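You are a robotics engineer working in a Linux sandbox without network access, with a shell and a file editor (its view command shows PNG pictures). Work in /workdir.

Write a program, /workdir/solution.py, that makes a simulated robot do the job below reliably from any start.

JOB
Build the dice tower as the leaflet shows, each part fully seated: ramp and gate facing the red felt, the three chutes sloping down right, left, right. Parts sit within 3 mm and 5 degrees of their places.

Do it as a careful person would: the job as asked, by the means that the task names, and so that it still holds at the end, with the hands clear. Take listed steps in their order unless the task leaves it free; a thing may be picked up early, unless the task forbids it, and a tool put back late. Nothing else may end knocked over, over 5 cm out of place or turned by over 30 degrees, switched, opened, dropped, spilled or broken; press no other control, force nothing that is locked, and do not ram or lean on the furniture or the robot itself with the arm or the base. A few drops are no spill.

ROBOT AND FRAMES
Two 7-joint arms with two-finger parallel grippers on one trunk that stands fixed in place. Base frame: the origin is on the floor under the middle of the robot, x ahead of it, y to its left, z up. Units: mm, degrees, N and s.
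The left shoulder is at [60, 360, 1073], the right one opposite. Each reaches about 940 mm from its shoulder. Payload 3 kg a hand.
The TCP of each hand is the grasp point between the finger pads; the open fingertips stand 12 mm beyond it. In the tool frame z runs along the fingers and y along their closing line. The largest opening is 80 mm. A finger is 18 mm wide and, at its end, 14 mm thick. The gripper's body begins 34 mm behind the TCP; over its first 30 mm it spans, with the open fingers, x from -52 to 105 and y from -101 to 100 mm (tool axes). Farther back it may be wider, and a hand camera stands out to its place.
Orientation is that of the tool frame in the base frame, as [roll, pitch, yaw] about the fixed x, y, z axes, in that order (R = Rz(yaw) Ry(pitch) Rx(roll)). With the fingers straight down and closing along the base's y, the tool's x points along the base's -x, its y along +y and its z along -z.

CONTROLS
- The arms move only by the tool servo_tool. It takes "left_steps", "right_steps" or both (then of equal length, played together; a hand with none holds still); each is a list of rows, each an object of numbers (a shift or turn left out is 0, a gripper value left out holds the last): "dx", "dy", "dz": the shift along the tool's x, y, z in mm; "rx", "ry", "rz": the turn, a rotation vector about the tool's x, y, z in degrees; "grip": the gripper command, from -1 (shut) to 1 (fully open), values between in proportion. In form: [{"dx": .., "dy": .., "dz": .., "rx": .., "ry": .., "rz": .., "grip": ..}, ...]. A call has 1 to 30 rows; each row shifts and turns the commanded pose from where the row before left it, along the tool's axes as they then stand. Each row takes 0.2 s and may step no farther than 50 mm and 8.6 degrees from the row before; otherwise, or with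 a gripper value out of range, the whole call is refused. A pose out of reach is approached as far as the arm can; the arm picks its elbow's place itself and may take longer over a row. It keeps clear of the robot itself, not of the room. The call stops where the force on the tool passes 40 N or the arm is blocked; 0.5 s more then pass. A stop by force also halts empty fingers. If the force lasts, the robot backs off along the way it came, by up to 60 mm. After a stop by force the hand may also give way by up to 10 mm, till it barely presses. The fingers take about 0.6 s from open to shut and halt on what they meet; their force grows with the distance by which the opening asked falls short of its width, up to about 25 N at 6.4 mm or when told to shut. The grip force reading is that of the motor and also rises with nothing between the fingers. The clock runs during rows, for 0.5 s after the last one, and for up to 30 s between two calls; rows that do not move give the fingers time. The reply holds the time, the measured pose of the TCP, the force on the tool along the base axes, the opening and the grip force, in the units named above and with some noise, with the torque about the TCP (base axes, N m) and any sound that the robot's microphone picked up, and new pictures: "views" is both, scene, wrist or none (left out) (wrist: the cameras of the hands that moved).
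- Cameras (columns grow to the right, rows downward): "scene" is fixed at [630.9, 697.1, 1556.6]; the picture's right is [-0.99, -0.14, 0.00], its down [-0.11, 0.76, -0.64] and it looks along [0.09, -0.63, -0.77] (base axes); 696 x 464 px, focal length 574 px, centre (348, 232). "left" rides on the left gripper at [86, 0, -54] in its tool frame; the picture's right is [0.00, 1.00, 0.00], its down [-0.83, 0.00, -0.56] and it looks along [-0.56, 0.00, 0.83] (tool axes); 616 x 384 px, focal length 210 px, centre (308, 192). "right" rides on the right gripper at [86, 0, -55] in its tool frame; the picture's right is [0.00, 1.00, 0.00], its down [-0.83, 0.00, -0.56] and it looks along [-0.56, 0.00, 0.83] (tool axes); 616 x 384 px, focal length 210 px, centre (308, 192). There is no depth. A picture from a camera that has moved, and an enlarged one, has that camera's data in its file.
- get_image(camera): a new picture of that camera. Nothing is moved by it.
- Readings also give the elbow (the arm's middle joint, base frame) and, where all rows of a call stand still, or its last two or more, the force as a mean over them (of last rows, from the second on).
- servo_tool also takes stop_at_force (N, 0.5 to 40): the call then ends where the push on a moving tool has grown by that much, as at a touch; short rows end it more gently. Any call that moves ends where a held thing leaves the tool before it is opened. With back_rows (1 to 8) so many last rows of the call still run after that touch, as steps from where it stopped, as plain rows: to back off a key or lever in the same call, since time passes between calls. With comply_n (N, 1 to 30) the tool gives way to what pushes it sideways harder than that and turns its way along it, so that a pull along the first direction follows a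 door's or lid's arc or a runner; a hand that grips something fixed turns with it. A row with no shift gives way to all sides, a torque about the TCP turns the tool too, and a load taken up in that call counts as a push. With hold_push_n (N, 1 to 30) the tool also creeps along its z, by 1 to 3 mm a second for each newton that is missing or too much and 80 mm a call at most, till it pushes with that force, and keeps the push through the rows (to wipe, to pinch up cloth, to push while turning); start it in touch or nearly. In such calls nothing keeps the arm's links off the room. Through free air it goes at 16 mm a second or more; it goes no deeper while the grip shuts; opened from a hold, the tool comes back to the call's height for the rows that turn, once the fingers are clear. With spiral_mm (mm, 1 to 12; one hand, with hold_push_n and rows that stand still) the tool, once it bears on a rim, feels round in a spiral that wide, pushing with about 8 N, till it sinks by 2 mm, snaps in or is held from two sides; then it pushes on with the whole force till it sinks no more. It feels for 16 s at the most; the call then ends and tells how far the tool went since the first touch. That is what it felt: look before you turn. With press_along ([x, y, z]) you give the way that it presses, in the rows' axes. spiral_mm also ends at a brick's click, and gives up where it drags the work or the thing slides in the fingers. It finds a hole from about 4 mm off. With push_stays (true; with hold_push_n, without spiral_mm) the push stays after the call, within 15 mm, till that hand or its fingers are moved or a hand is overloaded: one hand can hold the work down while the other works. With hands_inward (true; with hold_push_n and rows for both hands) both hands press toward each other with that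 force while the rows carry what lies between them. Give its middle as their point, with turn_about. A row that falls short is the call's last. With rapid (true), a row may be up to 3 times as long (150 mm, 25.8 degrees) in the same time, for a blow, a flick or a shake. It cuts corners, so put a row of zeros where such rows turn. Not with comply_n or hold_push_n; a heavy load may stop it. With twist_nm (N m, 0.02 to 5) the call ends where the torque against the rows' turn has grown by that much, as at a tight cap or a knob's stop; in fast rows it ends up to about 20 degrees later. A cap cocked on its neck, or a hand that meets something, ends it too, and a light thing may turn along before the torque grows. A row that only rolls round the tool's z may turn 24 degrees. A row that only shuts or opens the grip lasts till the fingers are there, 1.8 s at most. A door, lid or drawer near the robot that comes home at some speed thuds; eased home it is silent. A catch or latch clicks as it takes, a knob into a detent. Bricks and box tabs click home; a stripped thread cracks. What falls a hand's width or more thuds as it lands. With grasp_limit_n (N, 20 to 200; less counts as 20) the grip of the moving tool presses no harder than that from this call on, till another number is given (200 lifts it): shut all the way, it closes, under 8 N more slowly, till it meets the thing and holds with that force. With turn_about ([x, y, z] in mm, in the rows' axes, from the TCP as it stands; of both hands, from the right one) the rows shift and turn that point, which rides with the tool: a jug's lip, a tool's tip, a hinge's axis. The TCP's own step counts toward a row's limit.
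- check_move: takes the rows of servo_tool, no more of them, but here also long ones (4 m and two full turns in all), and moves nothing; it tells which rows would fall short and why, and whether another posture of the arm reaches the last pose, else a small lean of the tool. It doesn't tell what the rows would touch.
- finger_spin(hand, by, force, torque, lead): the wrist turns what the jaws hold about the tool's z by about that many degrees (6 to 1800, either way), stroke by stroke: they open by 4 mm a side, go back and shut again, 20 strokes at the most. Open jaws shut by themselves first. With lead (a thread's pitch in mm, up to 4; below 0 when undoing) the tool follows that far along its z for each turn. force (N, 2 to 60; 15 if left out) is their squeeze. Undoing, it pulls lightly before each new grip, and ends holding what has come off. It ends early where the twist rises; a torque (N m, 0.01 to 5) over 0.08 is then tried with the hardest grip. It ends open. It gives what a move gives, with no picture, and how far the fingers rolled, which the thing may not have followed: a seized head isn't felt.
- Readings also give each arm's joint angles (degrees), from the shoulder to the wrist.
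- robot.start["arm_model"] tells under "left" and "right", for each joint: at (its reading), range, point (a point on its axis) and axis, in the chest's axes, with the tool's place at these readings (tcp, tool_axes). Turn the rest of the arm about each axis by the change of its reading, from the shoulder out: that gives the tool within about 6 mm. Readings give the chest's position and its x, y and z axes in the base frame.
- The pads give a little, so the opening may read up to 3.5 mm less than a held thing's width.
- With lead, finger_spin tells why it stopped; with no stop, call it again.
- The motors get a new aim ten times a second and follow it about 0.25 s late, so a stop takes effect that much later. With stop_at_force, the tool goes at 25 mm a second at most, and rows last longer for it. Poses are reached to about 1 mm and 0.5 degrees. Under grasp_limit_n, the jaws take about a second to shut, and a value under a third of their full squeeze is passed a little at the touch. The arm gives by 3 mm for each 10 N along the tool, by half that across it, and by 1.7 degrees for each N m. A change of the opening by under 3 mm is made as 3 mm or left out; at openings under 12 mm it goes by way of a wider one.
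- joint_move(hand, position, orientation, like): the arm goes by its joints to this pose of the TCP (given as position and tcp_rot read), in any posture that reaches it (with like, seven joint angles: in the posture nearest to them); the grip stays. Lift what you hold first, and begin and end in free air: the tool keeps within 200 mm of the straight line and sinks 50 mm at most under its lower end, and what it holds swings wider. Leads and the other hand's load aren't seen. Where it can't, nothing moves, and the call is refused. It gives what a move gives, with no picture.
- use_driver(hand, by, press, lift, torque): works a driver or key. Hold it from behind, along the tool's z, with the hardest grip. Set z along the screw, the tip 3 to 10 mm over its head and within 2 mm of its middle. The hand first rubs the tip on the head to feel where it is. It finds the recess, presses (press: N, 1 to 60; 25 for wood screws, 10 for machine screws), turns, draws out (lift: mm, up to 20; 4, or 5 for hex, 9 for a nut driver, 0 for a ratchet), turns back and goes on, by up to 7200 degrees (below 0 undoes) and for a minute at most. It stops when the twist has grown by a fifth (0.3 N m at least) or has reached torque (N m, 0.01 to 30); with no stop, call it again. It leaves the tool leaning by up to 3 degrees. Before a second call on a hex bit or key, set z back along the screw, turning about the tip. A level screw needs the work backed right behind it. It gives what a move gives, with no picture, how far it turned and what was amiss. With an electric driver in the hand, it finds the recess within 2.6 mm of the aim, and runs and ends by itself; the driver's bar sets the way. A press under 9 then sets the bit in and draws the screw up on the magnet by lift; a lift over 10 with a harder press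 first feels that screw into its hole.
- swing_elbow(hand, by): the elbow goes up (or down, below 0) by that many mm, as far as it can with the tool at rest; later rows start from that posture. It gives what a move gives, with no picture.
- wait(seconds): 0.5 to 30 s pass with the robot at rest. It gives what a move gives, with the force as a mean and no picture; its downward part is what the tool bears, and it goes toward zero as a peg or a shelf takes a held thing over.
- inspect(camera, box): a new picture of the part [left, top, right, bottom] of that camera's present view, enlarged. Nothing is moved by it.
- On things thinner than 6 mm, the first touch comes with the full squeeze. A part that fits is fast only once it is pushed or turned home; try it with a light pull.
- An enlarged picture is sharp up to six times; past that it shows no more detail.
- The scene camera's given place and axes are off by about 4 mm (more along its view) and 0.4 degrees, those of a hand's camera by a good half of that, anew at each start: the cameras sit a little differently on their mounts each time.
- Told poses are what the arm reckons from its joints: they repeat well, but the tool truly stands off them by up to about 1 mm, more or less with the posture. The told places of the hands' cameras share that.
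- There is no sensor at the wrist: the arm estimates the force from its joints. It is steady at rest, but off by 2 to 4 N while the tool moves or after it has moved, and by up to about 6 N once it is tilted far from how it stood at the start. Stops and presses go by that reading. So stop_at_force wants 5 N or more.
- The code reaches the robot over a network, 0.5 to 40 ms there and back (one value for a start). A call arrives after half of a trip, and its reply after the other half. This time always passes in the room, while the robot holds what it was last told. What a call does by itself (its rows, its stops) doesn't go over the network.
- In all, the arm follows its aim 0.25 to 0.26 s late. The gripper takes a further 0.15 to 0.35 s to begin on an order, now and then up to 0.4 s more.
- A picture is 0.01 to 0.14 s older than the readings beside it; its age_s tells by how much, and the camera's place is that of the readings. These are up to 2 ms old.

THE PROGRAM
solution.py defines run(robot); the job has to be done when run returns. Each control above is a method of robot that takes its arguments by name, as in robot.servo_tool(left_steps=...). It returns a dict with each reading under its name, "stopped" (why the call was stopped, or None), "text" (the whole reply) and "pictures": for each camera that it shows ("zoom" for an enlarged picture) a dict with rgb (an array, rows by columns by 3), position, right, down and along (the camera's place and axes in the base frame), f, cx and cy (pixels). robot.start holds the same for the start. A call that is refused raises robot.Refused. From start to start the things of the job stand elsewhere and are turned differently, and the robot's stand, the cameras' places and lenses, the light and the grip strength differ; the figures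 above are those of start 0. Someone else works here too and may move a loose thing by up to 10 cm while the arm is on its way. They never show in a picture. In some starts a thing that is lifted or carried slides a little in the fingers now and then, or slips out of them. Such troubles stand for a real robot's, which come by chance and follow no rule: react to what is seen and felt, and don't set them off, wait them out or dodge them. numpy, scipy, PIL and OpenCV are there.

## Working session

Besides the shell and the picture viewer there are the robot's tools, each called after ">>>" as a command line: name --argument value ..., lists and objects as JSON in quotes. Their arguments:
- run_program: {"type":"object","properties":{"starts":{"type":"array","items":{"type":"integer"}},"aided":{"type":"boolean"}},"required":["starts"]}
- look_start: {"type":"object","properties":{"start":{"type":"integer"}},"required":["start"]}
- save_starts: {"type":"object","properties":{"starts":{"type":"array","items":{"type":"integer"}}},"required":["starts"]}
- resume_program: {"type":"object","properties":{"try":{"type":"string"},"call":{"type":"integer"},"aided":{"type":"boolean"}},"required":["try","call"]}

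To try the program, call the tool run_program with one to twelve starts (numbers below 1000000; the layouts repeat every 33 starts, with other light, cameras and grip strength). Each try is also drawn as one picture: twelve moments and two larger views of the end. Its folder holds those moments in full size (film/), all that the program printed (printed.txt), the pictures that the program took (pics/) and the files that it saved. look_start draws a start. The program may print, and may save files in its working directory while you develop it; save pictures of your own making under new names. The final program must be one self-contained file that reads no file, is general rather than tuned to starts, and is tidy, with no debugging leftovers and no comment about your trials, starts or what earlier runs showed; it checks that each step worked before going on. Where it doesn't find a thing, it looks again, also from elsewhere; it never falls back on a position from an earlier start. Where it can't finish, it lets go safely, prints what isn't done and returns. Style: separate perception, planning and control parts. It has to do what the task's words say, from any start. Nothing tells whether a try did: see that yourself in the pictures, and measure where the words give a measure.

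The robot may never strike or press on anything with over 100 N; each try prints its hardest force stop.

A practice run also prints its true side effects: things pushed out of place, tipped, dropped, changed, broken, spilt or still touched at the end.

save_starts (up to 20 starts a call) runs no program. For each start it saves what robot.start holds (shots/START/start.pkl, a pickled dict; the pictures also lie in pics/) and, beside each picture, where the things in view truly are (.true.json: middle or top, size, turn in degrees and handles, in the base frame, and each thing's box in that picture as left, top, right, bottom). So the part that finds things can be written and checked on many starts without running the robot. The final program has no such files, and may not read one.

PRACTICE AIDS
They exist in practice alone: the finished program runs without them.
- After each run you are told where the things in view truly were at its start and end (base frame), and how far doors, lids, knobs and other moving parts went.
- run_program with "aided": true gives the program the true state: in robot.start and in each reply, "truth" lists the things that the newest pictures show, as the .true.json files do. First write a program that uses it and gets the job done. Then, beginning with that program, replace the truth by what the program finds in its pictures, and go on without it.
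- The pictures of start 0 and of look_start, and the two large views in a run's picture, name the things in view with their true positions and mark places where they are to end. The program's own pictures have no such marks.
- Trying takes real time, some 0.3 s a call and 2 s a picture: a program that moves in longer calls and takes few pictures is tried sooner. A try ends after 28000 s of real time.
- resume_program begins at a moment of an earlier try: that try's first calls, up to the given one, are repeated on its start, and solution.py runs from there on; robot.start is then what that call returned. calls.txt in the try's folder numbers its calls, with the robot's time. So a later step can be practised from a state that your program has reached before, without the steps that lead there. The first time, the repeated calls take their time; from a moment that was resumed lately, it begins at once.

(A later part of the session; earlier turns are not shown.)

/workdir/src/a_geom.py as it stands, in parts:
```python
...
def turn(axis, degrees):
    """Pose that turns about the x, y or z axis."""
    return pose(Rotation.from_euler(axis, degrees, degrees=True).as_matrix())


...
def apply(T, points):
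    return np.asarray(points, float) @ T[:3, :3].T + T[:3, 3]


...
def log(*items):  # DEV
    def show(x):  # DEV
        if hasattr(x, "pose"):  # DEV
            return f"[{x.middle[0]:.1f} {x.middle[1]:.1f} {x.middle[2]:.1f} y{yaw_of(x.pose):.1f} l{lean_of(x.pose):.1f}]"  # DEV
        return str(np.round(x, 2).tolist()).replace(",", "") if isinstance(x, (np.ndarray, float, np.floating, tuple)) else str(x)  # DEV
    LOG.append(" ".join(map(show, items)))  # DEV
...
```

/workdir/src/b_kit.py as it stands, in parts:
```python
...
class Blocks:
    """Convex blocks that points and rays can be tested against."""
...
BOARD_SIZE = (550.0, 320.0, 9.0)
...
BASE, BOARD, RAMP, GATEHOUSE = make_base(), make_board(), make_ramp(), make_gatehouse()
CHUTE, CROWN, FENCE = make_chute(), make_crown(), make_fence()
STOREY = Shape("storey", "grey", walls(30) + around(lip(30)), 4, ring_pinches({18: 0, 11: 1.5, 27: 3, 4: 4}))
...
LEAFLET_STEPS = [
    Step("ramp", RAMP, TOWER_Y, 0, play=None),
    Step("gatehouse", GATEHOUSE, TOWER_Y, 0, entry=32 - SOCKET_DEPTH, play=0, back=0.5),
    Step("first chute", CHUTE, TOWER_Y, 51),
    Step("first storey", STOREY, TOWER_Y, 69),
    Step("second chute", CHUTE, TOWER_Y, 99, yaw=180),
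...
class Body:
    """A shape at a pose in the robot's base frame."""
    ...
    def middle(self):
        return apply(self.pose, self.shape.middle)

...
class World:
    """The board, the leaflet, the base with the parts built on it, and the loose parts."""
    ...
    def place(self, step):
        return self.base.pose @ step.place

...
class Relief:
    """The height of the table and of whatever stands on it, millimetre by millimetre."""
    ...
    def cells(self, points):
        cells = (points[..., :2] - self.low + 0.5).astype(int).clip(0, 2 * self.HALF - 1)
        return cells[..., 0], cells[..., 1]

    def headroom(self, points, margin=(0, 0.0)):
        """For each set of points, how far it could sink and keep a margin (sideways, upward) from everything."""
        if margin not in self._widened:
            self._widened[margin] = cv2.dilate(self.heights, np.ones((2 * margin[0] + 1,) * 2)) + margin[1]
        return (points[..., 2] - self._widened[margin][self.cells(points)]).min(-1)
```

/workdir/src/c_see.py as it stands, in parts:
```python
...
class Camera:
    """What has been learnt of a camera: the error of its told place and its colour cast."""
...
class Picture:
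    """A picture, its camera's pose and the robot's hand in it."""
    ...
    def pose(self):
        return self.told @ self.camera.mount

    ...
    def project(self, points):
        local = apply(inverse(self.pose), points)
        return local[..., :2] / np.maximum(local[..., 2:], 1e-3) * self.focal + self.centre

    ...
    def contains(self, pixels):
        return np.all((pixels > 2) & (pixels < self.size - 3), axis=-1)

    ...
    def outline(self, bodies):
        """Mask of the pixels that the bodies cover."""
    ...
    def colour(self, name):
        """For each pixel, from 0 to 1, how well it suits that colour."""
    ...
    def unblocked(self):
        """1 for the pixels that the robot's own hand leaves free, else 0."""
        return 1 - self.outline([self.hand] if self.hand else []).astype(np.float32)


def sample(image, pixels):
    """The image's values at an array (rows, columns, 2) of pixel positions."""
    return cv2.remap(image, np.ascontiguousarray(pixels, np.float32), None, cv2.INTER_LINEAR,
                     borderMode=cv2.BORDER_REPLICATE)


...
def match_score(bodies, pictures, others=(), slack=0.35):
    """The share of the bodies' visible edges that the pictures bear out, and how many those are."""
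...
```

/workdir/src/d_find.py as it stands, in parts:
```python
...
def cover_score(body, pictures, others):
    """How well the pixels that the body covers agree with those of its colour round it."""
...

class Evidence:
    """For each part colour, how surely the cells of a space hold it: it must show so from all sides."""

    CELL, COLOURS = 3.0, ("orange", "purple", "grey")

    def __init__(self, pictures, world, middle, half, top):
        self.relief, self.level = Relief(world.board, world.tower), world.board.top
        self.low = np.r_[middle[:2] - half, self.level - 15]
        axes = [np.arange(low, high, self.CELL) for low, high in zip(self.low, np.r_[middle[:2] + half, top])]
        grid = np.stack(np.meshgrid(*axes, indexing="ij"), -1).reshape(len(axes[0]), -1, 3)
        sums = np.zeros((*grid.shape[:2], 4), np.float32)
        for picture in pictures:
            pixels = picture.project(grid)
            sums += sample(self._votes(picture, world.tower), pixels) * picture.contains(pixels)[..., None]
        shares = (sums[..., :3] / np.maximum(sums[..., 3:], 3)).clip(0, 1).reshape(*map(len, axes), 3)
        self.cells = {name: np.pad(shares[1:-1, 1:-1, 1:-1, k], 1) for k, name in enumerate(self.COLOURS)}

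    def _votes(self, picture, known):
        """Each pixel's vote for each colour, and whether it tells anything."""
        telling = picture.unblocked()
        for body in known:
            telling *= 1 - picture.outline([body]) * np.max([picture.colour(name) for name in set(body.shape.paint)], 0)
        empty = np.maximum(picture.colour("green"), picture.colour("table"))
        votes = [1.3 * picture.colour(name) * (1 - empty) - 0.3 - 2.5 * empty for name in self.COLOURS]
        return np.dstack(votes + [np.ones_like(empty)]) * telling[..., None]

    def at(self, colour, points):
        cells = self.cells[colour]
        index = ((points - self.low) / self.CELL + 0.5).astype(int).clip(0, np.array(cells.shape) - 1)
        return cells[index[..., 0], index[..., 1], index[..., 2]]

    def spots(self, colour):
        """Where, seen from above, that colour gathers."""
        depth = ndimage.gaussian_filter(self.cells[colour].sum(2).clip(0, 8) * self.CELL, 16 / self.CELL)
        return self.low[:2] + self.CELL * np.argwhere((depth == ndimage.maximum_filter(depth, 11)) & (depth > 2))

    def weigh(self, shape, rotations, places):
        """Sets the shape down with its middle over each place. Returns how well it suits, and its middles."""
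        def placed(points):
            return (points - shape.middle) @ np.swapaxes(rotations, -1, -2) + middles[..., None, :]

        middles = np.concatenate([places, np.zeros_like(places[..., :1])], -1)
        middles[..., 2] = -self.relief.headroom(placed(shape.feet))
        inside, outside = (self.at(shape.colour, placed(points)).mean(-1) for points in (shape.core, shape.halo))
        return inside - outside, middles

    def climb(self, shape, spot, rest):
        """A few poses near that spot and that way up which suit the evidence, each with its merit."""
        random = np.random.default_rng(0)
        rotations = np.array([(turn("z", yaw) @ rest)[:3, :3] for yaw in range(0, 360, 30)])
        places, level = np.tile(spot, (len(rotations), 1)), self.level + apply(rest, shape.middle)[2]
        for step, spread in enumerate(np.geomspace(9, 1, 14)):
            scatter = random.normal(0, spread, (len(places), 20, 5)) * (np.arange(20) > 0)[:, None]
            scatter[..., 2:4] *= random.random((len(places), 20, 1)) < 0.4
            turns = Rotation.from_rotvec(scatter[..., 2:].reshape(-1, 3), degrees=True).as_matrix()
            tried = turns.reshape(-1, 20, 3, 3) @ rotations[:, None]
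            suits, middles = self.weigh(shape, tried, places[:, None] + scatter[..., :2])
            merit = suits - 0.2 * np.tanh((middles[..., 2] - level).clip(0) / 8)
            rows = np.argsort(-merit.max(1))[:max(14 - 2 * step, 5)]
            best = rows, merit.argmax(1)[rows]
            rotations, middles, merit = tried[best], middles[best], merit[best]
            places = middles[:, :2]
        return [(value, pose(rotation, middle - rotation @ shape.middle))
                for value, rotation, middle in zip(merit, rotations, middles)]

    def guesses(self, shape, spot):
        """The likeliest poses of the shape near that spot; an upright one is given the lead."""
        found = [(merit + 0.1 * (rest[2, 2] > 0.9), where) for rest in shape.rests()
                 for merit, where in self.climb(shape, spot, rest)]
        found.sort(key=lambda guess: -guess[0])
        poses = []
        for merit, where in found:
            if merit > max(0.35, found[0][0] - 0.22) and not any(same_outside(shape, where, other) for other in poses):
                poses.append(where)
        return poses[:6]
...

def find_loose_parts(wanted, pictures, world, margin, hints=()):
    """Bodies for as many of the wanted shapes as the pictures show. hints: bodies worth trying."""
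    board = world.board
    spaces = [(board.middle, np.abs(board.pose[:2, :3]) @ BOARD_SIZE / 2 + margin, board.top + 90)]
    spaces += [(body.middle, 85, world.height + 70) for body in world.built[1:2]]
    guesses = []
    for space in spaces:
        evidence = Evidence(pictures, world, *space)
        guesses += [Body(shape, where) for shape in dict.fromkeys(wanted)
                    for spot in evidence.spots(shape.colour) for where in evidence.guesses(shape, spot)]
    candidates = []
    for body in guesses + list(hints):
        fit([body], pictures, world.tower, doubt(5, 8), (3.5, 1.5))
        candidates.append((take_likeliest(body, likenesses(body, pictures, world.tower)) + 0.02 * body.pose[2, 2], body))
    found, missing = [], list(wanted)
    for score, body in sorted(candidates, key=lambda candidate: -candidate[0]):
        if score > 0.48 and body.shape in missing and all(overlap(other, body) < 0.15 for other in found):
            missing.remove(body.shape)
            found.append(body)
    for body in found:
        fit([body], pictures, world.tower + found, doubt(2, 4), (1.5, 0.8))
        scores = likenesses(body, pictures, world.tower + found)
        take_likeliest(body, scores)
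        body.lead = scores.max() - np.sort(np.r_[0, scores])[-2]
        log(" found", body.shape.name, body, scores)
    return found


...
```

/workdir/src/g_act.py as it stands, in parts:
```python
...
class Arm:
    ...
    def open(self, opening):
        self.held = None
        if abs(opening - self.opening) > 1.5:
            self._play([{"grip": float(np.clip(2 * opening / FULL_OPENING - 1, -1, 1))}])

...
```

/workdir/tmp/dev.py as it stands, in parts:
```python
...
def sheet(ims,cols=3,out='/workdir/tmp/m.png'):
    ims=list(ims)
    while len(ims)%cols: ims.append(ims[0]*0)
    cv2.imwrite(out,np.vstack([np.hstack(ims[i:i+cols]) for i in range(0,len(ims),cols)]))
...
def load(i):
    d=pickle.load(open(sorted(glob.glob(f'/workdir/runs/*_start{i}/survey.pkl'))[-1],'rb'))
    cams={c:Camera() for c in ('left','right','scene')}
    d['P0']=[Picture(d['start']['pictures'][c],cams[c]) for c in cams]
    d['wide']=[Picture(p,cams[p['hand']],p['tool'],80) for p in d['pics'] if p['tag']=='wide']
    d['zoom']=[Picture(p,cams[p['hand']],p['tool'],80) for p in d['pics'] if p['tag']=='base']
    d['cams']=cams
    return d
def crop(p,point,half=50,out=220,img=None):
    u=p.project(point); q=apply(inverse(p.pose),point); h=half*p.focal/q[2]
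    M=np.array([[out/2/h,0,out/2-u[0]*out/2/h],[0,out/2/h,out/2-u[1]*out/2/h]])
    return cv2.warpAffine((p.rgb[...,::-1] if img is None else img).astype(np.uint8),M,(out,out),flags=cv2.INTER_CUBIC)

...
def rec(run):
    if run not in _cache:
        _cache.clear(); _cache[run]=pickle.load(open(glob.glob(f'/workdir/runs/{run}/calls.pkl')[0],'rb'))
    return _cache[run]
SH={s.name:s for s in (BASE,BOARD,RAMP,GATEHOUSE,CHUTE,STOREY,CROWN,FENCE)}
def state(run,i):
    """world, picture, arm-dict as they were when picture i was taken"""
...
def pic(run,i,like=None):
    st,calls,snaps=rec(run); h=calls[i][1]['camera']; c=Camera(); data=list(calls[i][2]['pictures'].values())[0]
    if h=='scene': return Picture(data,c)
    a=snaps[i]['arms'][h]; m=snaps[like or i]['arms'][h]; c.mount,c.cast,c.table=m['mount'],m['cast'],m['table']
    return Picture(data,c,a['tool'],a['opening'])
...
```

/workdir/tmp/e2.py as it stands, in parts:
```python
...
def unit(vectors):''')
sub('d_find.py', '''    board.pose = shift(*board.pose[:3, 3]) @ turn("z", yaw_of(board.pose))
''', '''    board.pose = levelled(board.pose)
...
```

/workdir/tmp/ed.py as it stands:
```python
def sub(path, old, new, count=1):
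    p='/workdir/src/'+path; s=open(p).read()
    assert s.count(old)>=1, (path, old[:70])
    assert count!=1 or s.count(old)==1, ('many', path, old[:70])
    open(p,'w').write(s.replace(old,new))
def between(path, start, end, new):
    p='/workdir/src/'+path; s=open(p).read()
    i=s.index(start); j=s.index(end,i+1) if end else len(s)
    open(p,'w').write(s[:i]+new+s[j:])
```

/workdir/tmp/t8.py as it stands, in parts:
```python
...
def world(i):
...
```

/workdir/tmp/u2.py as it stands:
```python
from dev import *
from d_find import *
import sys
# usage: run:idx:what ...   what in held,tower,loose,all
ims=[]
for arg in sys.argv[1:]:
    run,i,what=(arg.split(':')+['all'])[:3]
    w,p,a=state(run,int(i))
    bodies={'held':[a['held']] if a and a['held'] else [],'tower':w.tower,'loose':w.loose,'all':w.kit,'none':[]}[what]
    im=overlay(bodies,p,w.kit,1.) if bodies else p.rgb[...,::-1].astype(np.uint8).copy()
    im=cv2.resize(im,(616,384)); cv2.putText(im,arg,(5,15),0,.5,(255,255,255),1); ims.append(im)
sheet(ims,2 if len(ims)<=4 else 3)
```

View /workdir/runs/016_start54/film.png

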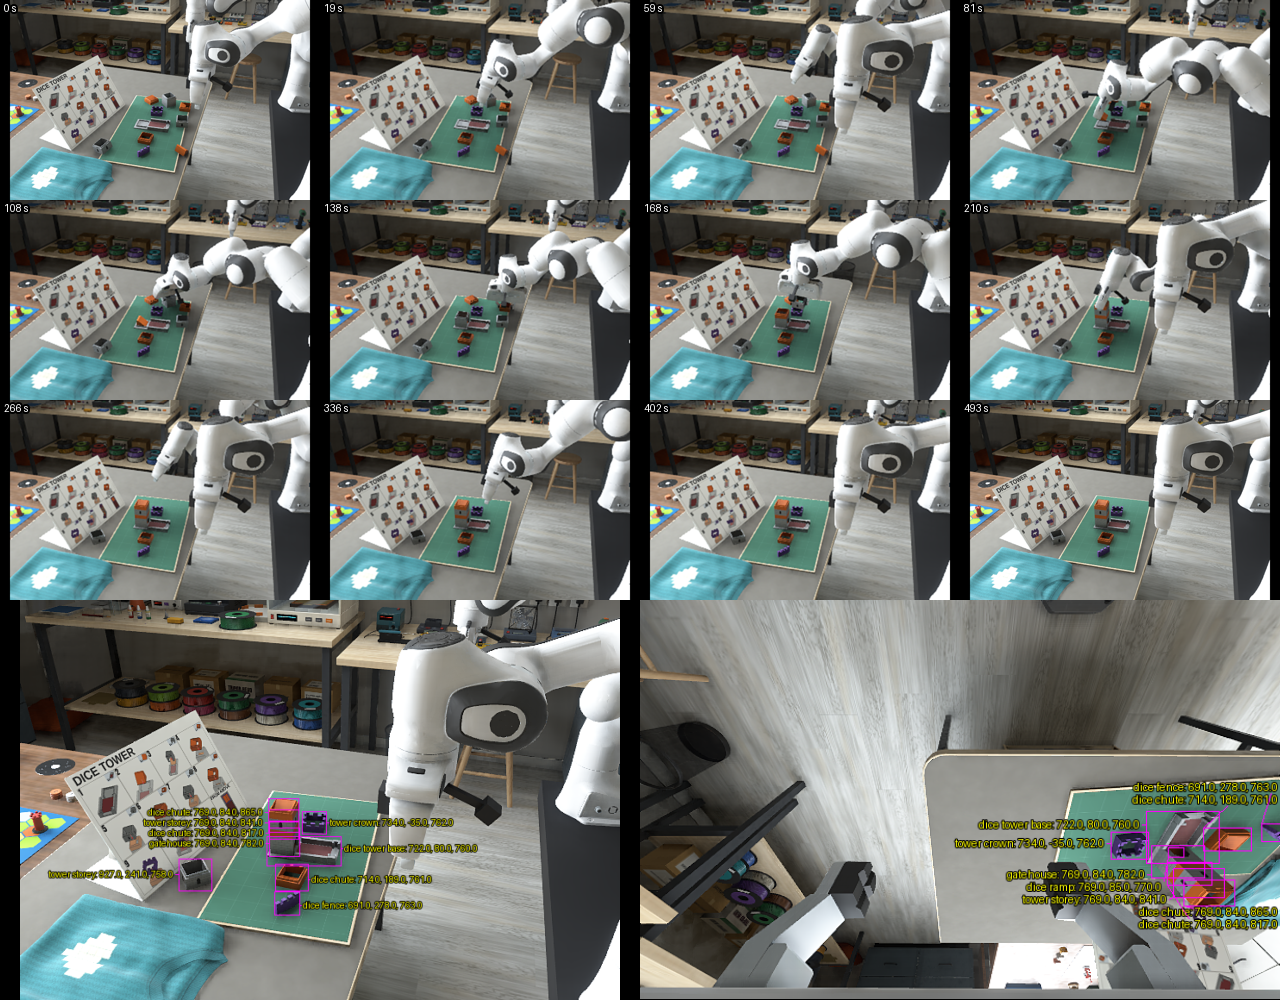

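```bash
cd /workdir/tmp; cat > v4.py <<'EOF'
from dev import *
from d_find import *
import sys
def surveys(run):
    """list of (world, pictures) for each survey of the run"""
    L=open(f'/workdir/runs/{run}/log.txt').read().split('\n'); out=[]; idx=[]
    for l in L:
        if l.startswith('    #') and 'get_image' in l: idx.append(int(l.split()[0][1:]))
        if l.startswith('stock'): out.append(idx[-7:])
    return out
def load_survey(run,k):
    st,calls,snaps=rec(run); idx=surveys(run)[k]
    nxt=min([i for i in snaps if i>idx[-1]+1] or [idx[-1]])
    w=state(run,nxt)[0]
    cams={}
    P=[]
    for i in idx:
        p=pic(run,i,nxt); h=calls[i][1]['camera']; p.camera=cams.setdefault(h,p.camera); P.append(p)
    return w,P
if __name__=='__main__':
    ims=[]
    for run,k,pt in (('016_start54',1,(927,241,758)),('016_start49',0,(609,352,767))):
        w,P=load_survey(run,k); pt=np.array(pt,float)
        ims+=[crop(p,pt,65,190) for p in P]
        ims+=[crop(p,pt,65,190,np.dstack([p.colour('table'),p.colour('green'),p.colour('grey')*(1-p.colour('table'))])*255) for p in P]
    sheet(ims,7)
EOF
python3 v4.py
```

```text
(no output)
```

View /workdir/tmp/m.png

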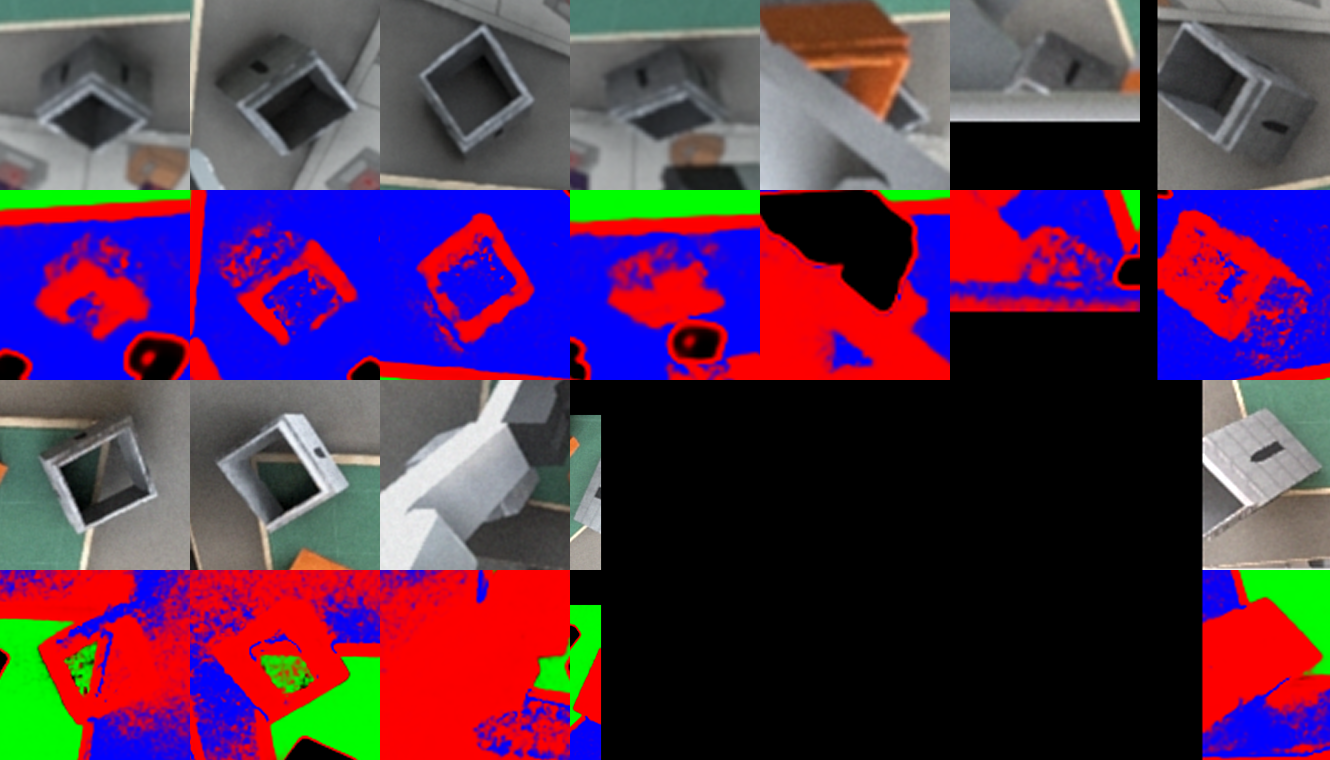

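```bash
cd /workdir/tmp; mkdir -p sv; cat > mksv.py <<'EOF'
from v4 import *
import os,json
def pack_body(x): return None if x is None else (getattr(x.shape,'name',None) or x.shape.blocks,x.pose)
for run in sys.argv[1:]:
    start=int(run.split('start')[1])
    st,calls,snaps=rec(run)
    L=open(f'/workdir/runs/{run}/log.txt').read().split('\n')
    stocks=[l for l in L if l.startswith('stock')]
    for k,idx in enumerate(surveys(run)):
        nb=int(stocks[k].split()[1])
        if nb==9: continue
        nxt=min([i for i in snaps if i>idx[-1]+1] or [idx[-1]])
        s=snaps[nxt]
        if s['base'] is None: continue
        pics=[dict(hand=calls[i][1]['camera'],data=list(calls[i][2]['pictures'].values())[0],tool=snaps[i]['arms'][calls[i][1]['camera']]['tool'],opening=snaps[i]['arms'][calls[i][1]['camera']]['opening']) for i in idx]
        truth=None
        if k==0:
            truth={}
            for f in glob.glob(f'/workdir/shots/{start%33}/pics/*.true.json'):
                for t in json.load(open(f))['things']: truth[(t['name'],tuple(t['centre']))]=t
            truth=[t for t in truth.values() if 'base' not in t['name'] and 'board' not in t['name']]
        pickle.dump(dict(snap=s,pics=pics,truth=truth),open(f'sv/{run}_{k}.pkl','wb'))
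EOF
python3 mksv.py $(ls ../runs | grep "^01[456]"); ls sv | wc -l; du -sh sv; df -h /workdir | tail -1; cat >> dev.py <<'EOF'
def load_sv(name):
    d=pickle.load(open(f'/workdir/tmp/sv/{name}.pkl','rb')); s=d['snap']
    def b(x):
        if x is None: return None
        return Body(SH[x[0]] if isinstance(x[0],str) else Blocks(x[0]),x[1].copy())
    w=World(b(s['board'])); w.base=b(s['base']); w.leaflet=b(s['leaflet']); w.built=[b(x) for x in s['built']]; w.loose=[b(x) for x in s['loose']]
    cams={}
    for h,m in s['arms'].items():
        c=cams[h]=Camera(); c.mount,c.cast,c.table=m['mount'],m['cast'],m['table']
    return w,[Picture(p['data'],cams[p['hand']],p['tool'],p['opening']) for p in d['pics']],d['truth']
EOF
cat > v5.py <<'EOF'
from dev import *
from d_find import *
ims=[]
for name,pt in (('016_start54_1',(927,241,758)),('016_start49_0',(609,352,767))):
    w,P,truth=load_sv(name); board=w.board
    t=time.time()
    E=Evidence(P,w,board.middle, np.abs(board.pose[:2, :3]) @ BOARD_SIZE / 2 + 120, board.top + 90); print(time.time()-t)
    sp=E.spots('grey'); print(len(sp), sorted(np.linalg.norm(sp-pt[:2],axis=1).round())[:3])
    s=sp[np.linalg.norm(sp-pt[:2],axis=1).argmin()]
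    print([(round(m,2),apply(T,STOREY.middle).round()) for m,T in E.climb(STOREY,s,np.eye(4))[:3]])
    # edge volume
    axes=[E.low[k]+3*np.arange(n) for k,n in enumerate(E.cells['grey'].shape)]
    grid=np.stack(np.meshgrid(*axes,indexing='ij'),-1).reshape(len(axes[0]),-1,3)
    S=np.zeros((*grid.shape[:2],2),np.float32)
    for p in P:
        c2=sum((cv2.Sobel(p.tone,-1,*d)/4)**2 for d in ((1,0),(0,1))).sum(2)
        e=c2/(c2+.09**2)
        e=cv2.dilate(e*p.colour('grey'),np.ones((3,3)))
        tell=E._votes(p,w.tower)[...,-1]
        px=p.project(grid); S+=sample(np.dstack([(1.6*e-.6)*tell,tell]),px)*p.contains(px)[...,None]
    V=(S[...,0]/np.maximum(S[...,1],3)).clip(0,1).reshape(*map(len,axes))
    z=axes[2]; sl=(z>board.top+17)&(z<board.top+42)
    for M in (E.cells['grey'].sum(2)/10,V[:,:,sl].max(2)): ims.append(cv2.resize((M.clip(0,1)*255).astype(np.uint8)[::-1,::-1],(540,400)))
sheet(ims,2)
EOF
python3 v5.py
```

```text
52
248M	sv
/dev/vda        252G  6.5G   75G   8% /
1.0588302612304688
16 [np.float64(26.0), np.float64(27.0), np.float64(84.0)]
[(np.float64(0.41), array([929., 240., 766.])), (np.float64(0.39), array([928., 241., 766.])), (np.float64(0.36), array([928., 242., 766.]))]
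0.9597630500793457
23 [np.float64(55.0), np.float64(115.0), np.float64(135.0)]
[(np.float64(0.31), array([607., 395., 758.])), (np.float64(0.29), array([607., 399., 758.])), (np.float64(0.28), array([610., 405., 758.]))]
```

View /workdir/tmp/m.png

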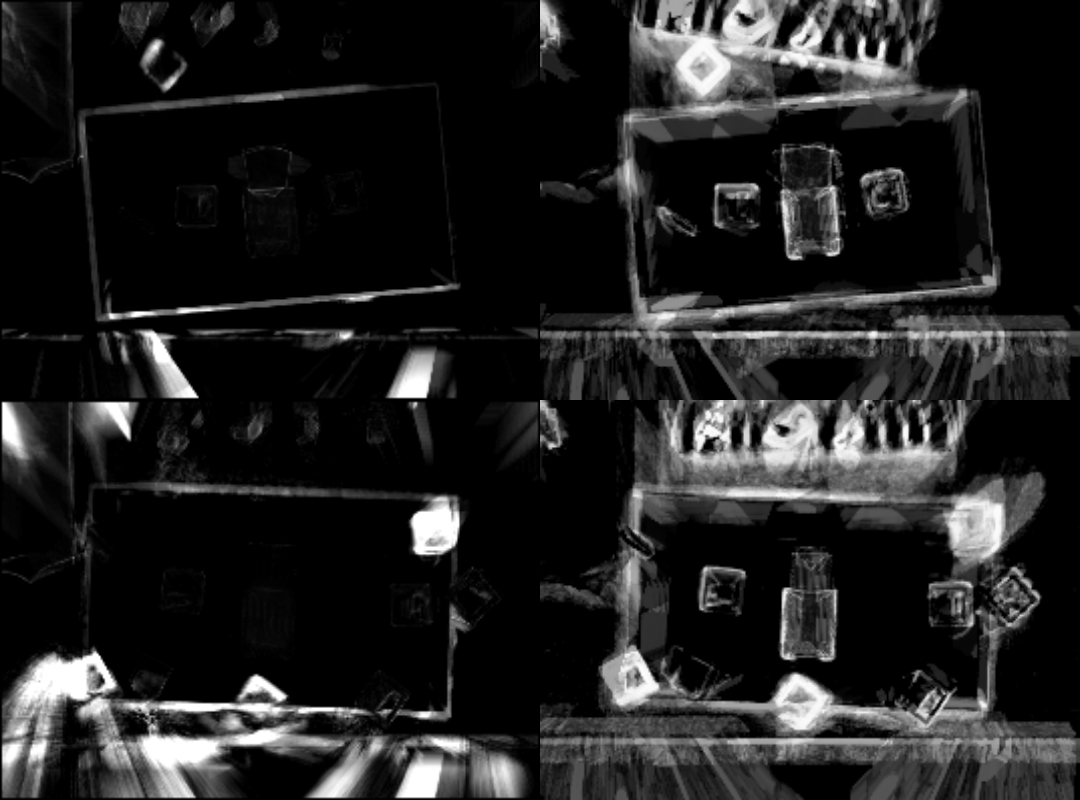

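```bash
cd /workdir/tmp; cp -r ../src ../src_016; cat > e4.py <<'EOF'
from ed import *
between('d_find.py', 'class Evidence:', '    def climb(self', '''class Evidence:
    """How surely the cells of a space hold each part colour, or an edge: it must show so from all sides."""

    CELL, KINDS = 3.0, ("orange", "purple", "grey", "edge")

    def __init__(self, pictures, world, middle, half, top):
        self.relief, self.level = Relief(world.board, world.tower), world.board.top
        self.low = np.r_[middle[:2] - half, self.level - 15]
        axes = [np.arange(low, high, self.CELL) for low, high in zip(self.low, np.r_[middle[:2] + half, top])]
        grid = np.stack(np.meshgrid(*axes, indexing="ij"), -1).reshape(len(axes[0]), -1, 3)
        sums, views = np.zeros((*grid.shape[:2], 4), np.float32), np.zeros(grid.shape[:2], np.float32)
        for picture in pictures:
            pixels, telling = picture.project(grid), self._telling(picture, world.tower)
            telling = sample(telling, pixels) * picture.contains(pixels)
            sums += sample(self._votes(picture), pixels) * telling[..., None]
            views += telling
        shares = (sums / np.maximum(views, 3)[..., None]).clip(0, 1).reshape(*map(len, axes), 4)
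        self.cells = {name: np.pad(shares[1:-1, 1:-1, 1:-1, k], 1) for k, name in enumerate(self.KINDS)}

    @staticmethod
    def _telling(picture, known):
        """1 for the pixels that show neither the hand nor one of the known bodies."""
        telling = picture.unblocked()
        for body in known:
            telling *= 1 - picture.outline([body]) * np.max([picture.colour(name) for name in set(body.shape.paint)], 0)
        return telling

    def _votes(self, picture):
        empty = np.maximum(picture.colour("green"), picture.colour("table"))
        votes = [1.3 * picture.colour(name) * (1 - empty) - 0.3 - 2.5 * empty for name in self.KINDS[:3]]
        contrast = sum(cv2.Sobel(picture.tone, -1, *way) ** 2 for way in ((1, 0), (0, 1))).sum(2)
        edge = cv2.dilate(contrast / (contrast + 0.2) * picture.colour("grey"), np.ones((3, 3)))
        return np.dstack(votes + [1.6 * edge - 0.6])

    def at(self, kind, points):
        cells = self.cells[kind]
        index = ((points - self.low) / self.CELL + 0.5).astype(int).clip(0, np.array(cells.shape) - 1)
        return cells[index[..., 0], index[..., 1], index[..., 2]]

    def spots(self, shape):
        """Where, seen from above, something like the shape stands."""
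        depth = ndimage.gaussian_filter(self.cells[shape.colour].sum(2).clip(0, 8) * self.CELL, 16 / self.CELL)
        if shape.colour != "grey":
            return self.low[:2] + self.CELL * np.argwhere((depth == ndimage.maximum_filter(depth, 11)) & (depth > 2))
        edges = ndimage.gaussian_filter(self.cells["edge"][:, :, 10:].max(2), 16 / self.CELL)
        likely = ((depth > 2) | (edges > 0.3))[::2, ::2]
        places, suits = self.low[:2] + 2 * self.CELL * np.argwhere(likely), np.zeros(likely.shape)
        suits[likely] = np.max([self.weigh(shape, turn("z", yaw)[:3, :3], places)[0] for yaw in range(0, 90, 15)], 0)
        return self.low[:2] + 2 * self.CELL * np.argwhere((suits == ndimage.maximum_filter(suits, 9)) & (suits > 0.2))

    def weigh(self, shape, rotations, places):
        """Sets the shape down with its middle over each place. Returns how well it suits, and its middles."""
        def placed(points):
            return (points - shape.middle) @ np.swapaxes(rotations, -1, -2) + middles[..., None, :]

        middles = np.concatenate([places, np.zeros_like(places[..., :1])], -1)
        middles[..., 2] = -self.relief.headroom(placed(shape.feet))
        core, halo = placed(shape.core), placed(shape.halo)
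        suits = self.at(shape.colour, core).mean(-1) - self.at(shape.colour, halo).mean(-1)
        if shape.colour == "grey":
            edges = placed(shape.edges[::len(shape.edges) // 150])
            upper = edges[..., 2] > middles[..., 2:]
            rims = (self.at("edge", edges) * upper).sum(-1) / upper.sum(-1) - self.at("edge", halo).mean(-1)
            suits = 0.6 * (suits + rims)
        return suits, middles

''')
sub('d_find.py', 'evidence.spots(shape.colour)', 'evidence.spots(shape)')
sub('d_find.py', '''    found, missing = [], list(wanted)
''', '''    found, missing = [], list(wanted)
    CANDS[:] = candidates  # DEV
''')
sub('d_find.py', 'def find_loose_parts(', 'CANDS = []  # DEV\ndef find_loose_parts(')
EOF
python3 e4.py; cat > v6.py <<'EOF'
from dev import *
from d_find import *
import os
NM={'dice ramp':RAMP,'gatehouse':GATEHOUSE,'dice chute':CHUTE,'tower storey':STOREY,'tower crown':CROWN,'dice fence':FENCE}
EXTRA={'016_start54':[(STOREY,(927,241,758))],'016_start49':[(STOREY,(609,352,767))]}
names=sorted(x[:-4] for x in os.listdir('sv'))
if len(sys.argv)>2: names=[n for n in names if any(a in n for a in sys.argv[2:])]
if sys.argv[1]!='a': names=names[int(sys.argv[1])::2]
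for name in names:
    w,P,truth=load_sv(name); old=w.loose; w.loose=[]
    steps=LEAFLET_STEPS[len(w.built):]; t=time.time()
    found=find_loose_parts([s.shape for s in steps],P,w,120)
    ref=[(NM[x['name']],np.array(x['centre'])) for x in truth] if truth else [(b.shape,b.middle) for b in old]
    for s,p in EXTRA.get(name[:11],[]):
        if not truth and not any(np.linalg.norm(p-q)<9 for _,q in ref): ref.append((s,np.array(p)))
    miss=[(s.name,p.round()) for s,p in ref if not any(b.shape is s and np.linalg.norm(b.middle-p)<4 for b in found)]
    extra=[(b.shape.name,b.middle.round()) for b in found if not any(b.shape is s and np.linalg.norm(b.middle-p)<4 for s,p in ref)]
    def parts(b): return (round(match_score([b],P,w.tower)[0],2),round(float(cover_score(b,P,w.tower)),2))
    grey=[(sc,b) for sc,b in CANDS if b.shape.colour=='grey']
    true=[max([(sc,b) for sc,b in grey if b.shape is s and np.linalg.norm(b.middle-p)<4] or [(0,None)],key=lambda x:x[0]) for s,p in ref if s.colour=='grey']
    false=sorted([(sc,b) for sc,b in grey if all(np.linalg.norm(b.middle-p)>35 for s,p in ref)],key=lambda x:-x[0])[:1]
    print(name[4:],'%.0fs'%(time.time()-t),len(grey),'T',*[parts(b) if b else None for sc,b in true],'F',*[parts(b) for sc,b in false],'MISS' if miss else '',*miss,'EXTRA' if extra else '',*extra,flush=True)
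EOF
export OMP_NUM_THREADS=1; python3 v6.py a start54_1 start49_0
```

```text
start49_0 15s 14 T (0.59, 0.73) (0.49, 0.53) (0.58, 0.57) F (0.12, 0.21)  
start54_1 9s 5 T (0.45, 0.5) F  
```

```bash
cd /workdir/tmp; export OMP_NUM_THREADS=1 OPENBLAS_NUM_THREADS=1; (python3 v6.py 0 > o1.txt 2>&1 &  python3 v6.py 1 > o2.txt 2>&1; wait); sort o1.txt o2.txt | cut -c1-200
```

```text
start0_0 15s 15 T (0.62, 0.78) (0.62, 0.78) (0.6, 0.76) F (0.16, 0.33)  
start0_1 9s 6 T (0.6, 0.82) (0.6, 0.77) F (0.18, 0.35)  
start1_0 16s 16 T (0.65, 0.81) (0.58, 0.72) (0.53, 0.71) F (0.17, 0.3)  
start1_1 17s 17 T (0.63, 0.81) (0.56, 0.76) (0.54, 0.69) F  
start1_2 17s 23 T (0.64, 0.8) (0.53, 0.76) (0.58, 0.69) F (0.16, 0.32)  
start1_3 16s 18 T (0.61, 0.84) (0.55, 0.75) (0.53, 0.72) F  
start1_4 10s 3 T (0.58, 0.74) F (0.16, 0.35)  
start1_5 9s 0 T F  
start23_0 18s 20 T (0.59, 0.8) (0.56, 0.75) (0.57, 0.71) F  
start23_1 2s 0 T F  
start25_0 19s 24 T (0.61, 0.76) (0.61, 0.8) (0.56, 0.71) F (0.15, 0.26)  
start25_1 19s 23 T (0.6, 0.78) (0.59, 0.77) (0.55, 0.72) F (0.16, 0.34)  
start31_0 20s 27 T (0.6, 0.84) (0.58, 0.82) (0.54, 0.78) F (0.13, 0.34)  
start31_1 8s 0 T F  
start31_2 4s 0 T F  
start31_3 4s 0 T F  
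start35_0 18s 31 T (0.56, 0.79) (0.65, 0.81) (0.64, 0.82) F (0.18, 0.35)  
start35_1 7s 0 T F  
start37_0 21s 24 T (0.59, 0.83) (0.6, 0.76) (0.6, 0.75) F  
start38_0 20s 28 T (0.62, 0.84) (0.59, 0.81) (0.64, 0.8) F (0.13, 0.29)  
start39_0 16s 16 T (0.61, 0.79) (0.45, 0.61) (0.6, 0.73) F (0.12, 0.32)  
start40_0 18s 22 T (0.63, 0.85) (0.62, 0.81) (0.59, 0.81) F (0.12, 0.33)  
start40_1 5s 0 T F  
start41_0 16s 21 T (0.67, 0.82) (0.61, 0.81) (0.54, 0.82) F (0.19, 0.3)  
start42_0 16s 20 T (0.52, 0.76) (0.53, 0.75) (0.54, 0.77) F (0.13, 0.27)  
start43_0 18s 17 T (0.65, 0.89) (0.66, 0.79) (0.63, 0.79) F  
start43_1 7s 2 T (0.62, 0.79) F  
start43_2 9s 0 T F  
start43_3 4s 0 T F  
start45_0 18s 24 T (0.65, 0.78) (0.7, 0.81) (0.61, 0.69) F (0.27, 0.45)  
start46_0 16s 23 T (0.63, 0.8) (0.62, 0.79) (0.59, 0.77) F (0.22, 0.43)  
start47_0 13s 13 T (0.63, 0.71) (0.66, 0.7) (0.63, 0.77) F  
start47_1 10s 7 T (0.64, 0.79) (0.63, 0.76) F  
start48_0 13s 13 T (0.5, 0.78) (0.5, 0.68) (0.52, 0.67) F  
start48_1 16s 17 T (0.51, 0.79) (0.48, 0.68) (0.47, 0.6) F  
start49_0 15s 14 T (0.59, 0.73) (0.49, 0.53) (0.58, 0.57) F (0.12, 0.21)  
start49_1 14s 19 T (0.58, 0.79) (0.55, 0.58) (0.48, 0.57) F (0.25, 0.42)  
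start49_2 10s 6 T (0.52, 0.57) F (0.22, 0.52)  
start50_0 15s 14 T (0.6, 0.78) (0.61, 0.75) (0.56, 0.68) F (0.18, 0.32)  
start51_0 17s 22 T (0.57, 0.81) (0.57, 0.7) (0.55, 0.73) F (0.11, 0.24)  
start52_0 20s 23 T (0.6, 0.74) (0.59, 0.7) (0.55, 0.73) F (0.15, 0.29)  
start52_1 9s 5 T (0.55, 0.77) (0.56, 0.72) F (0.14, 0.27)  
start52_2 4s 0 T F  
start53_0 17s 21 T (0.67, 0.82) (0.6, 0.71) (0.58, 0.67) F (0.16, 0.38)  
start53_1 12s 9 T (0.59, 0.81) (0.6, 0.72) F (0.16, 0.33)  
start53_2 8s 0 T F  
start54_0 20s 20 T (0.45, 0.74) (0.47, 0.72) (0.44, 0.77) F  
start54_1 12s 5 T (0.45, 0.5) F  
start54_2 12s 3 T (0.44, 0.49) F  
start54_3 12s 3 T (0.4, 0.5) F MISS ('storey', array([927, 241, 758])) 
start54_4 11s 4 T (0.42, 0.53) F  
start54_5 13s 3 T (0.42, 0.46) F MISS ('storey', array([927, 241, 758])) 
```

```bash
cd /workdir/tmp; grep -h calibrated ../runs/016_*/log.txt | sed 's/\[[^]]* l[0-9.]*\] \[[^]]* l[0-9.]*\] \[[^]]* l[0-9.]*\]//' ; python3 - <<'EOF'
import glob,re,numpy as np
R=[]
for f in sorted(glob.glob('/workdir/runs/01[456]_*/log.txt')):
    for l in open(f):
        if l.startswith('  part') and float(l.split()[1])>.5:
            R.append(np.array(re.search(r'\[(.*?)\]',l).group(1).split(),float))
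            if abs(R[-1][2])>1.8: print(f[14:26],l.strip())
R=np.array(R); print(len(R),R.mean(0).round(2),R.std(0).round(2))
EOF
grep -h "^stock\|found crown" ../runs/016_start52/log.txt; python3 u2.py 016_start52:254:loose 016_start52:253:all
```

```text
calibrated 0.76  [2.21 -0.82 -2.43] [-0.03 -1.44 -0.57]
calibrated 0.74  [0.71 -0.76 -0.06] [0.55 0.91 5.63]
calibrated 0.77  [0.42 1.27 2.27] [-0.05 0.35 -0.18]
calibrated 0.7  [2.94 -0.05 -6.69] [0.55 2.61 0.38]
calibrated 0.74  [0.15 -3.12 -6.19] [-0.97 0.66 -2.22]
calibrated 0.74  [1.22 -0.44 -2.85] [-0.05 1.14 0.75]
calibrated 0.74  [-0.05 -0.51 3.58] [-0.83 1.43 -4.34]
calibrated 0.71  [-3.1 -2.35 4.8] [0.42 0.17 3.51]
calibrated 0.76  [1.2 0.8 -1.23] [-2.39 -1.99 1.92]
calibrated 0.68  [2.92 -1.33 -1.25] [-0.09 0.66 3.32]
014_start23/ part 0.86 [0.59 1.59 -2.22 -0.16 -0.57 0.01]
014_start23/ part 0.92 [-1.29 2.01 -2.12 1.44 -0.18 -0.27]
015_start38/ part 0.75 [1.5 -0.12 -2.3 -0.23 -0.5 0.41]
015_start38/ part 0.74 [1.04 0.67 -2.15 -0.54 0.01 0.07]
015_start40/ part 0.76 [0.62 0.29 -2.2 -0.86 0.73 -0.42]
015_start40/ part 0.83 [0.67 1.69 -1.85 0.34 0.17 0.23]
016_start48/ part 0.61 [-0.04 -0.68 1.85 -0.62 0.03 -0.19]
016_start52/ part 0.77 [1.5 0.05 -2.88 -0.46 -0.03 0.08]
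016_start52/ part 0.9 [0.5 0.02 -3.54 -0.25 -0.33 -0.07]
016_start52/ part 0.87 [3.36 0.91 -4.08 0.11 -0.48 0.41]
016_start52/ part 0.88 [3.14 3.09 -2.56 0.67 -0.78 0.23]
016_start53/ part 0.66 [0.66 0.13 2.03 1.08 -0.86 0.08]
242 [ 0.06  0.08  0.07 -0.04 -0.11 -0.03] [0.62 0.65 0.81 0.52 0.47 0.22]
 found crown [825.5 -182.5 762.4 y86.1 l0.7] [0.68]
stock 0 9 [731.4 69.3 759.6 y-88.6 l0.2]
 found crown [825.8 -182.5 762.2 y-3.9 l0.8] [0.69]
stock 3 6 [731.0 69.5 759.4 y-88.7 l0.1]
 found crown [826.2 -182.7 762.2 y86.3 l0.6] [0.7]
stock 7 2 [730.8 69.6 759.2 y-88.7 l0.3]
stock 9 0 [730.8 69.4 759.2 y-88.6 l0.2]
```

View /workdir/tmp/m.png

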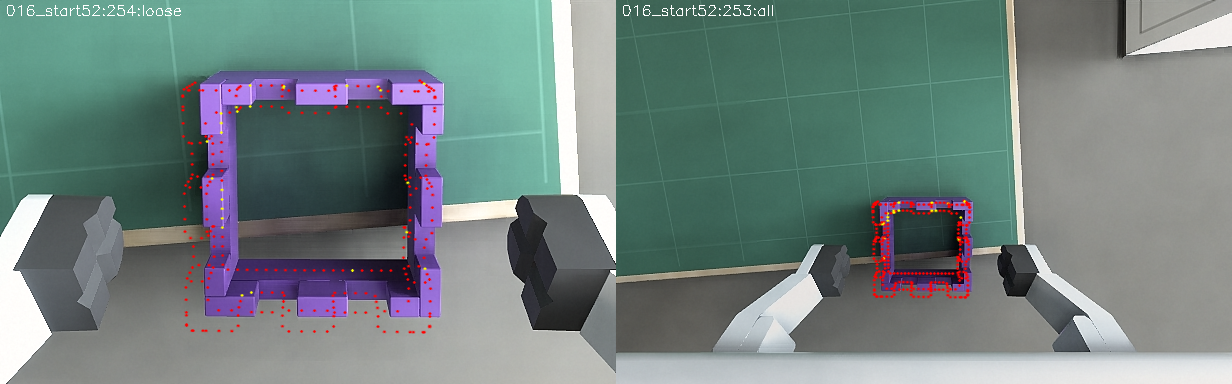

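```bash
cd /workdir/tmp; python3 - <<'EOF'
import glob,re,numpy as np
for f in sorted(glob.glob('/workdir/runs/01[456]_*/log.txt')):
    L=open(f).read().split('\n'); head=''
    for i,l in enumerate(L):
        if ' lean ' in l: head=l
        if l.startswith('  ways') and L[i+1].startswith('   move'):
            e=np.array(re.search(r'\[(.*?)\]',L[i+1]).group(1).split(),float)
            if e[2]>1.3 and L[i+2][:7] in ('   shut','   move') and head: print(f[14:25],head.split('[')[0][-8:],head.split(']')[1],head.split('[')[2][:38],e[:3],L[i-1].split('[')[1][:16],L[i+1].split('[')[2][:14])
from dev import *
st,calls,snaps=rec('016_start52')
for i in (255,256): print(calls[i][2]['text'][:500])
print(snaps[254]['board'][1][:3,3])
EOF
```

```text
016_start52 E chute   right final [0.0 -1.2 16.29 0.0 -1.2 16.29] lean 19 20 yaw 84 -179 [0.69 0.13 3.37] 0.5 0.02 -3.54 - 1.0 -2.4 6.8] 
016_start52 N crown   right final [0.0 -1.75 16.03 0.0 -1.75 16.03] lean 30 30 yaw -94 -1 [1.07 0.1  4.67] 3.36 0.91 -4.08  3.4 -3.8 9.1] 
016_start52 N crown   right final [0.0 -1.75 16.03 0.0 -1.75 16.03] lean 30 30 yaw 86 1 [0.62 0.17 3.09] 3.14 3.09 -2.56  1.5 -2.2 6.3] 
t: 391.4
left_position: [432.4, 441.8, 1083.7]
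left_tcp_rot: [180.0, 0.0, 179.8]
left_force: [-0.3, 0.4, -0.6]
left_mean force: [-0.35, 0.43, -0.6]
left_moment: [-0.08, -0.08, 0.16]
left_grip_width: 75.6
left_grasp_force: 0.1
left_joint angles: [-14.0, -30.1, 1.5, 146.5, 0.8, 63.6, -13.3]
left_elbow: [-24.1, 337.1, 1388.1]
right_position: [830.0, -183.3, 765.8]
right_tcp_rot: [179.9, -30.3, 86.4]
right_force: [3.4, -3.8, 9.1]
right_mean force: [3.35, -3.8, 8.96]
right_moment: [0.2, 0.67, 0.24]
r
t: 393.9
left_position: [432.6, 441.7, 1083.6]
left_tcp_rot: [180.0, 0.0, 179.8]
left_force: [0.0, 0.7, -0.7]
left_mean force: [-0.11, 0.57, -0.73]
left_moment: [-0.1, -0.05, 0.07]
left_grip_width: 75.6
left_grasp_force: 0.1
left_joint angles: [-14.0, -30.1, 1.5, 146.5, 0.8, 63.6, -13.3]
left_elbow: [-24.1, 337.1, 1388.1]
right_position: [829.1, -183.3, 805.0]
right_tcp_rot: [-179.9, -30.2, 86.3]
right_force: [3.2, -2.2, 2.5]
right_mean force: [3.27, -1.93, 2.76]
right_moment: [-0.03, 0.44, 0.15
[734.49232649  70.95073785 745.64856255]
```

```bash
cd /workdir/tmp; python3 - <<'EOF'
import glob,re,numpy as np
ok={}
for f in sorted(glob.glob('/workdir/runs/01[456]_*/log.txt')):
    L=open(f).read().split('\n'); head=''
    for i,l in enumerate(L):
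        if ' lean ' in l: head=l
        if l.startswith('  seat'):
            e=np.array(re.search(r'\] \[(.*?)\]',l).group(1).split(),float); k=head.split()[0]
            if e[2]>1.5: print(f[14:25],k,head.split(']')[1][:6],head.split('lean')[1],l[6:], L[i-1].split('[')[2][:15])
            else: ok.setdefault(k,[]).append(e)
for k,v in ok.items(): print(k,len(v),np.mean(v,0).round(2),np.std(v,0).round(2))
B=[];
for f in sorted(glob.glob('/workdir/runs/01[456]_*/log.txt')):
    for l in open(f):
        if l.startswith('calibrated'):
            m=re.findall(r'\[(.*?)\]',l); B.append((float(m[0].split()[2]),float(m[1].split()[2])))
B=np.array(B); print(B.mean(0),B.std(0),B.min(0),B.max(0))
from dev import *
print(BASE.middle,BOARD.middle)
EOF
```

```text
014_start1/ GATEHOUSE  left   20 20 yaw -90 -2  [0 0] [0.41 1.0 25.04] -0.17 0.15 1.2 -0.6 2.1] 5
015_start35 RAMP  left   0 0 yaw -78 5  [0 0] [-0.05 1.17 6.27] 0.54 0.33 -1.1 0.1 2.6] 4
015_start40 RAMP  right  18 20 yaw 102 -176  [0 0] [-0.96 0.59 5.86] 0.02 0.38 1.1 -2.0 0.9] 4
016_start45 GATEHOUSE  left   10 10 yaw -90 -176  [0 0] [0.74 1.06 26.36] 0.15 0.4 -0.5 -1.7 2.4] 
016_start45 GATEHOUSE  left   10 10 yaw -90 -176  [0 0] [0.33 0.58 26.23] -0.35 0.44 0.8 -2.6 4.0] 5
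016_start50 RAMP  left   0 0 yaw -175 179  [0 0] [0.27 0.68 4.7] 0.21 0.4 1.6 0.1 7.6] 44
016_start52 GATEHOUSE  right  19 20 yaw 175 -179  [0 0] [-0.79 0.67 24.57] 0.09 0.47 2.7 -1.5 2.4] 5
016_start53 RAMP  left   0 0 yaw -62 0  [0 0] [0.02 1.28 6.39] 0.29 0.38 -0.6 -0.6 1.8] 
RAMP 23 [0.01 0.14 0.45] [0.31 0.35 0.29]
GATEHOUSE 23 [-0.14  0.42  0.5 ] [0.57 0.44 0.37]
FIRST 46 [0.13 0.26 0.13] [0.29 0.47 0.24]
SECOND 45 [ 0.03  0.06 -0.07] [0.36 0.58 0.26]
THIRD 22 [ 0.03  0.11 -0.26] [0.39 0.58 0.25]
CROWN 22 [ 0.12  0.21 -0.26] [0.4  0.5  0.25]
FENCE 22 [-0.01  0.12  0.08] [0.44 0.23 0.18]
[760.63478261 748.24782609] [0.67798211 0.96723252] [759.4 745.5] [761.8 750.2]
[ 0.    0.   10.85] [ 0.    0.   -0.15]
```

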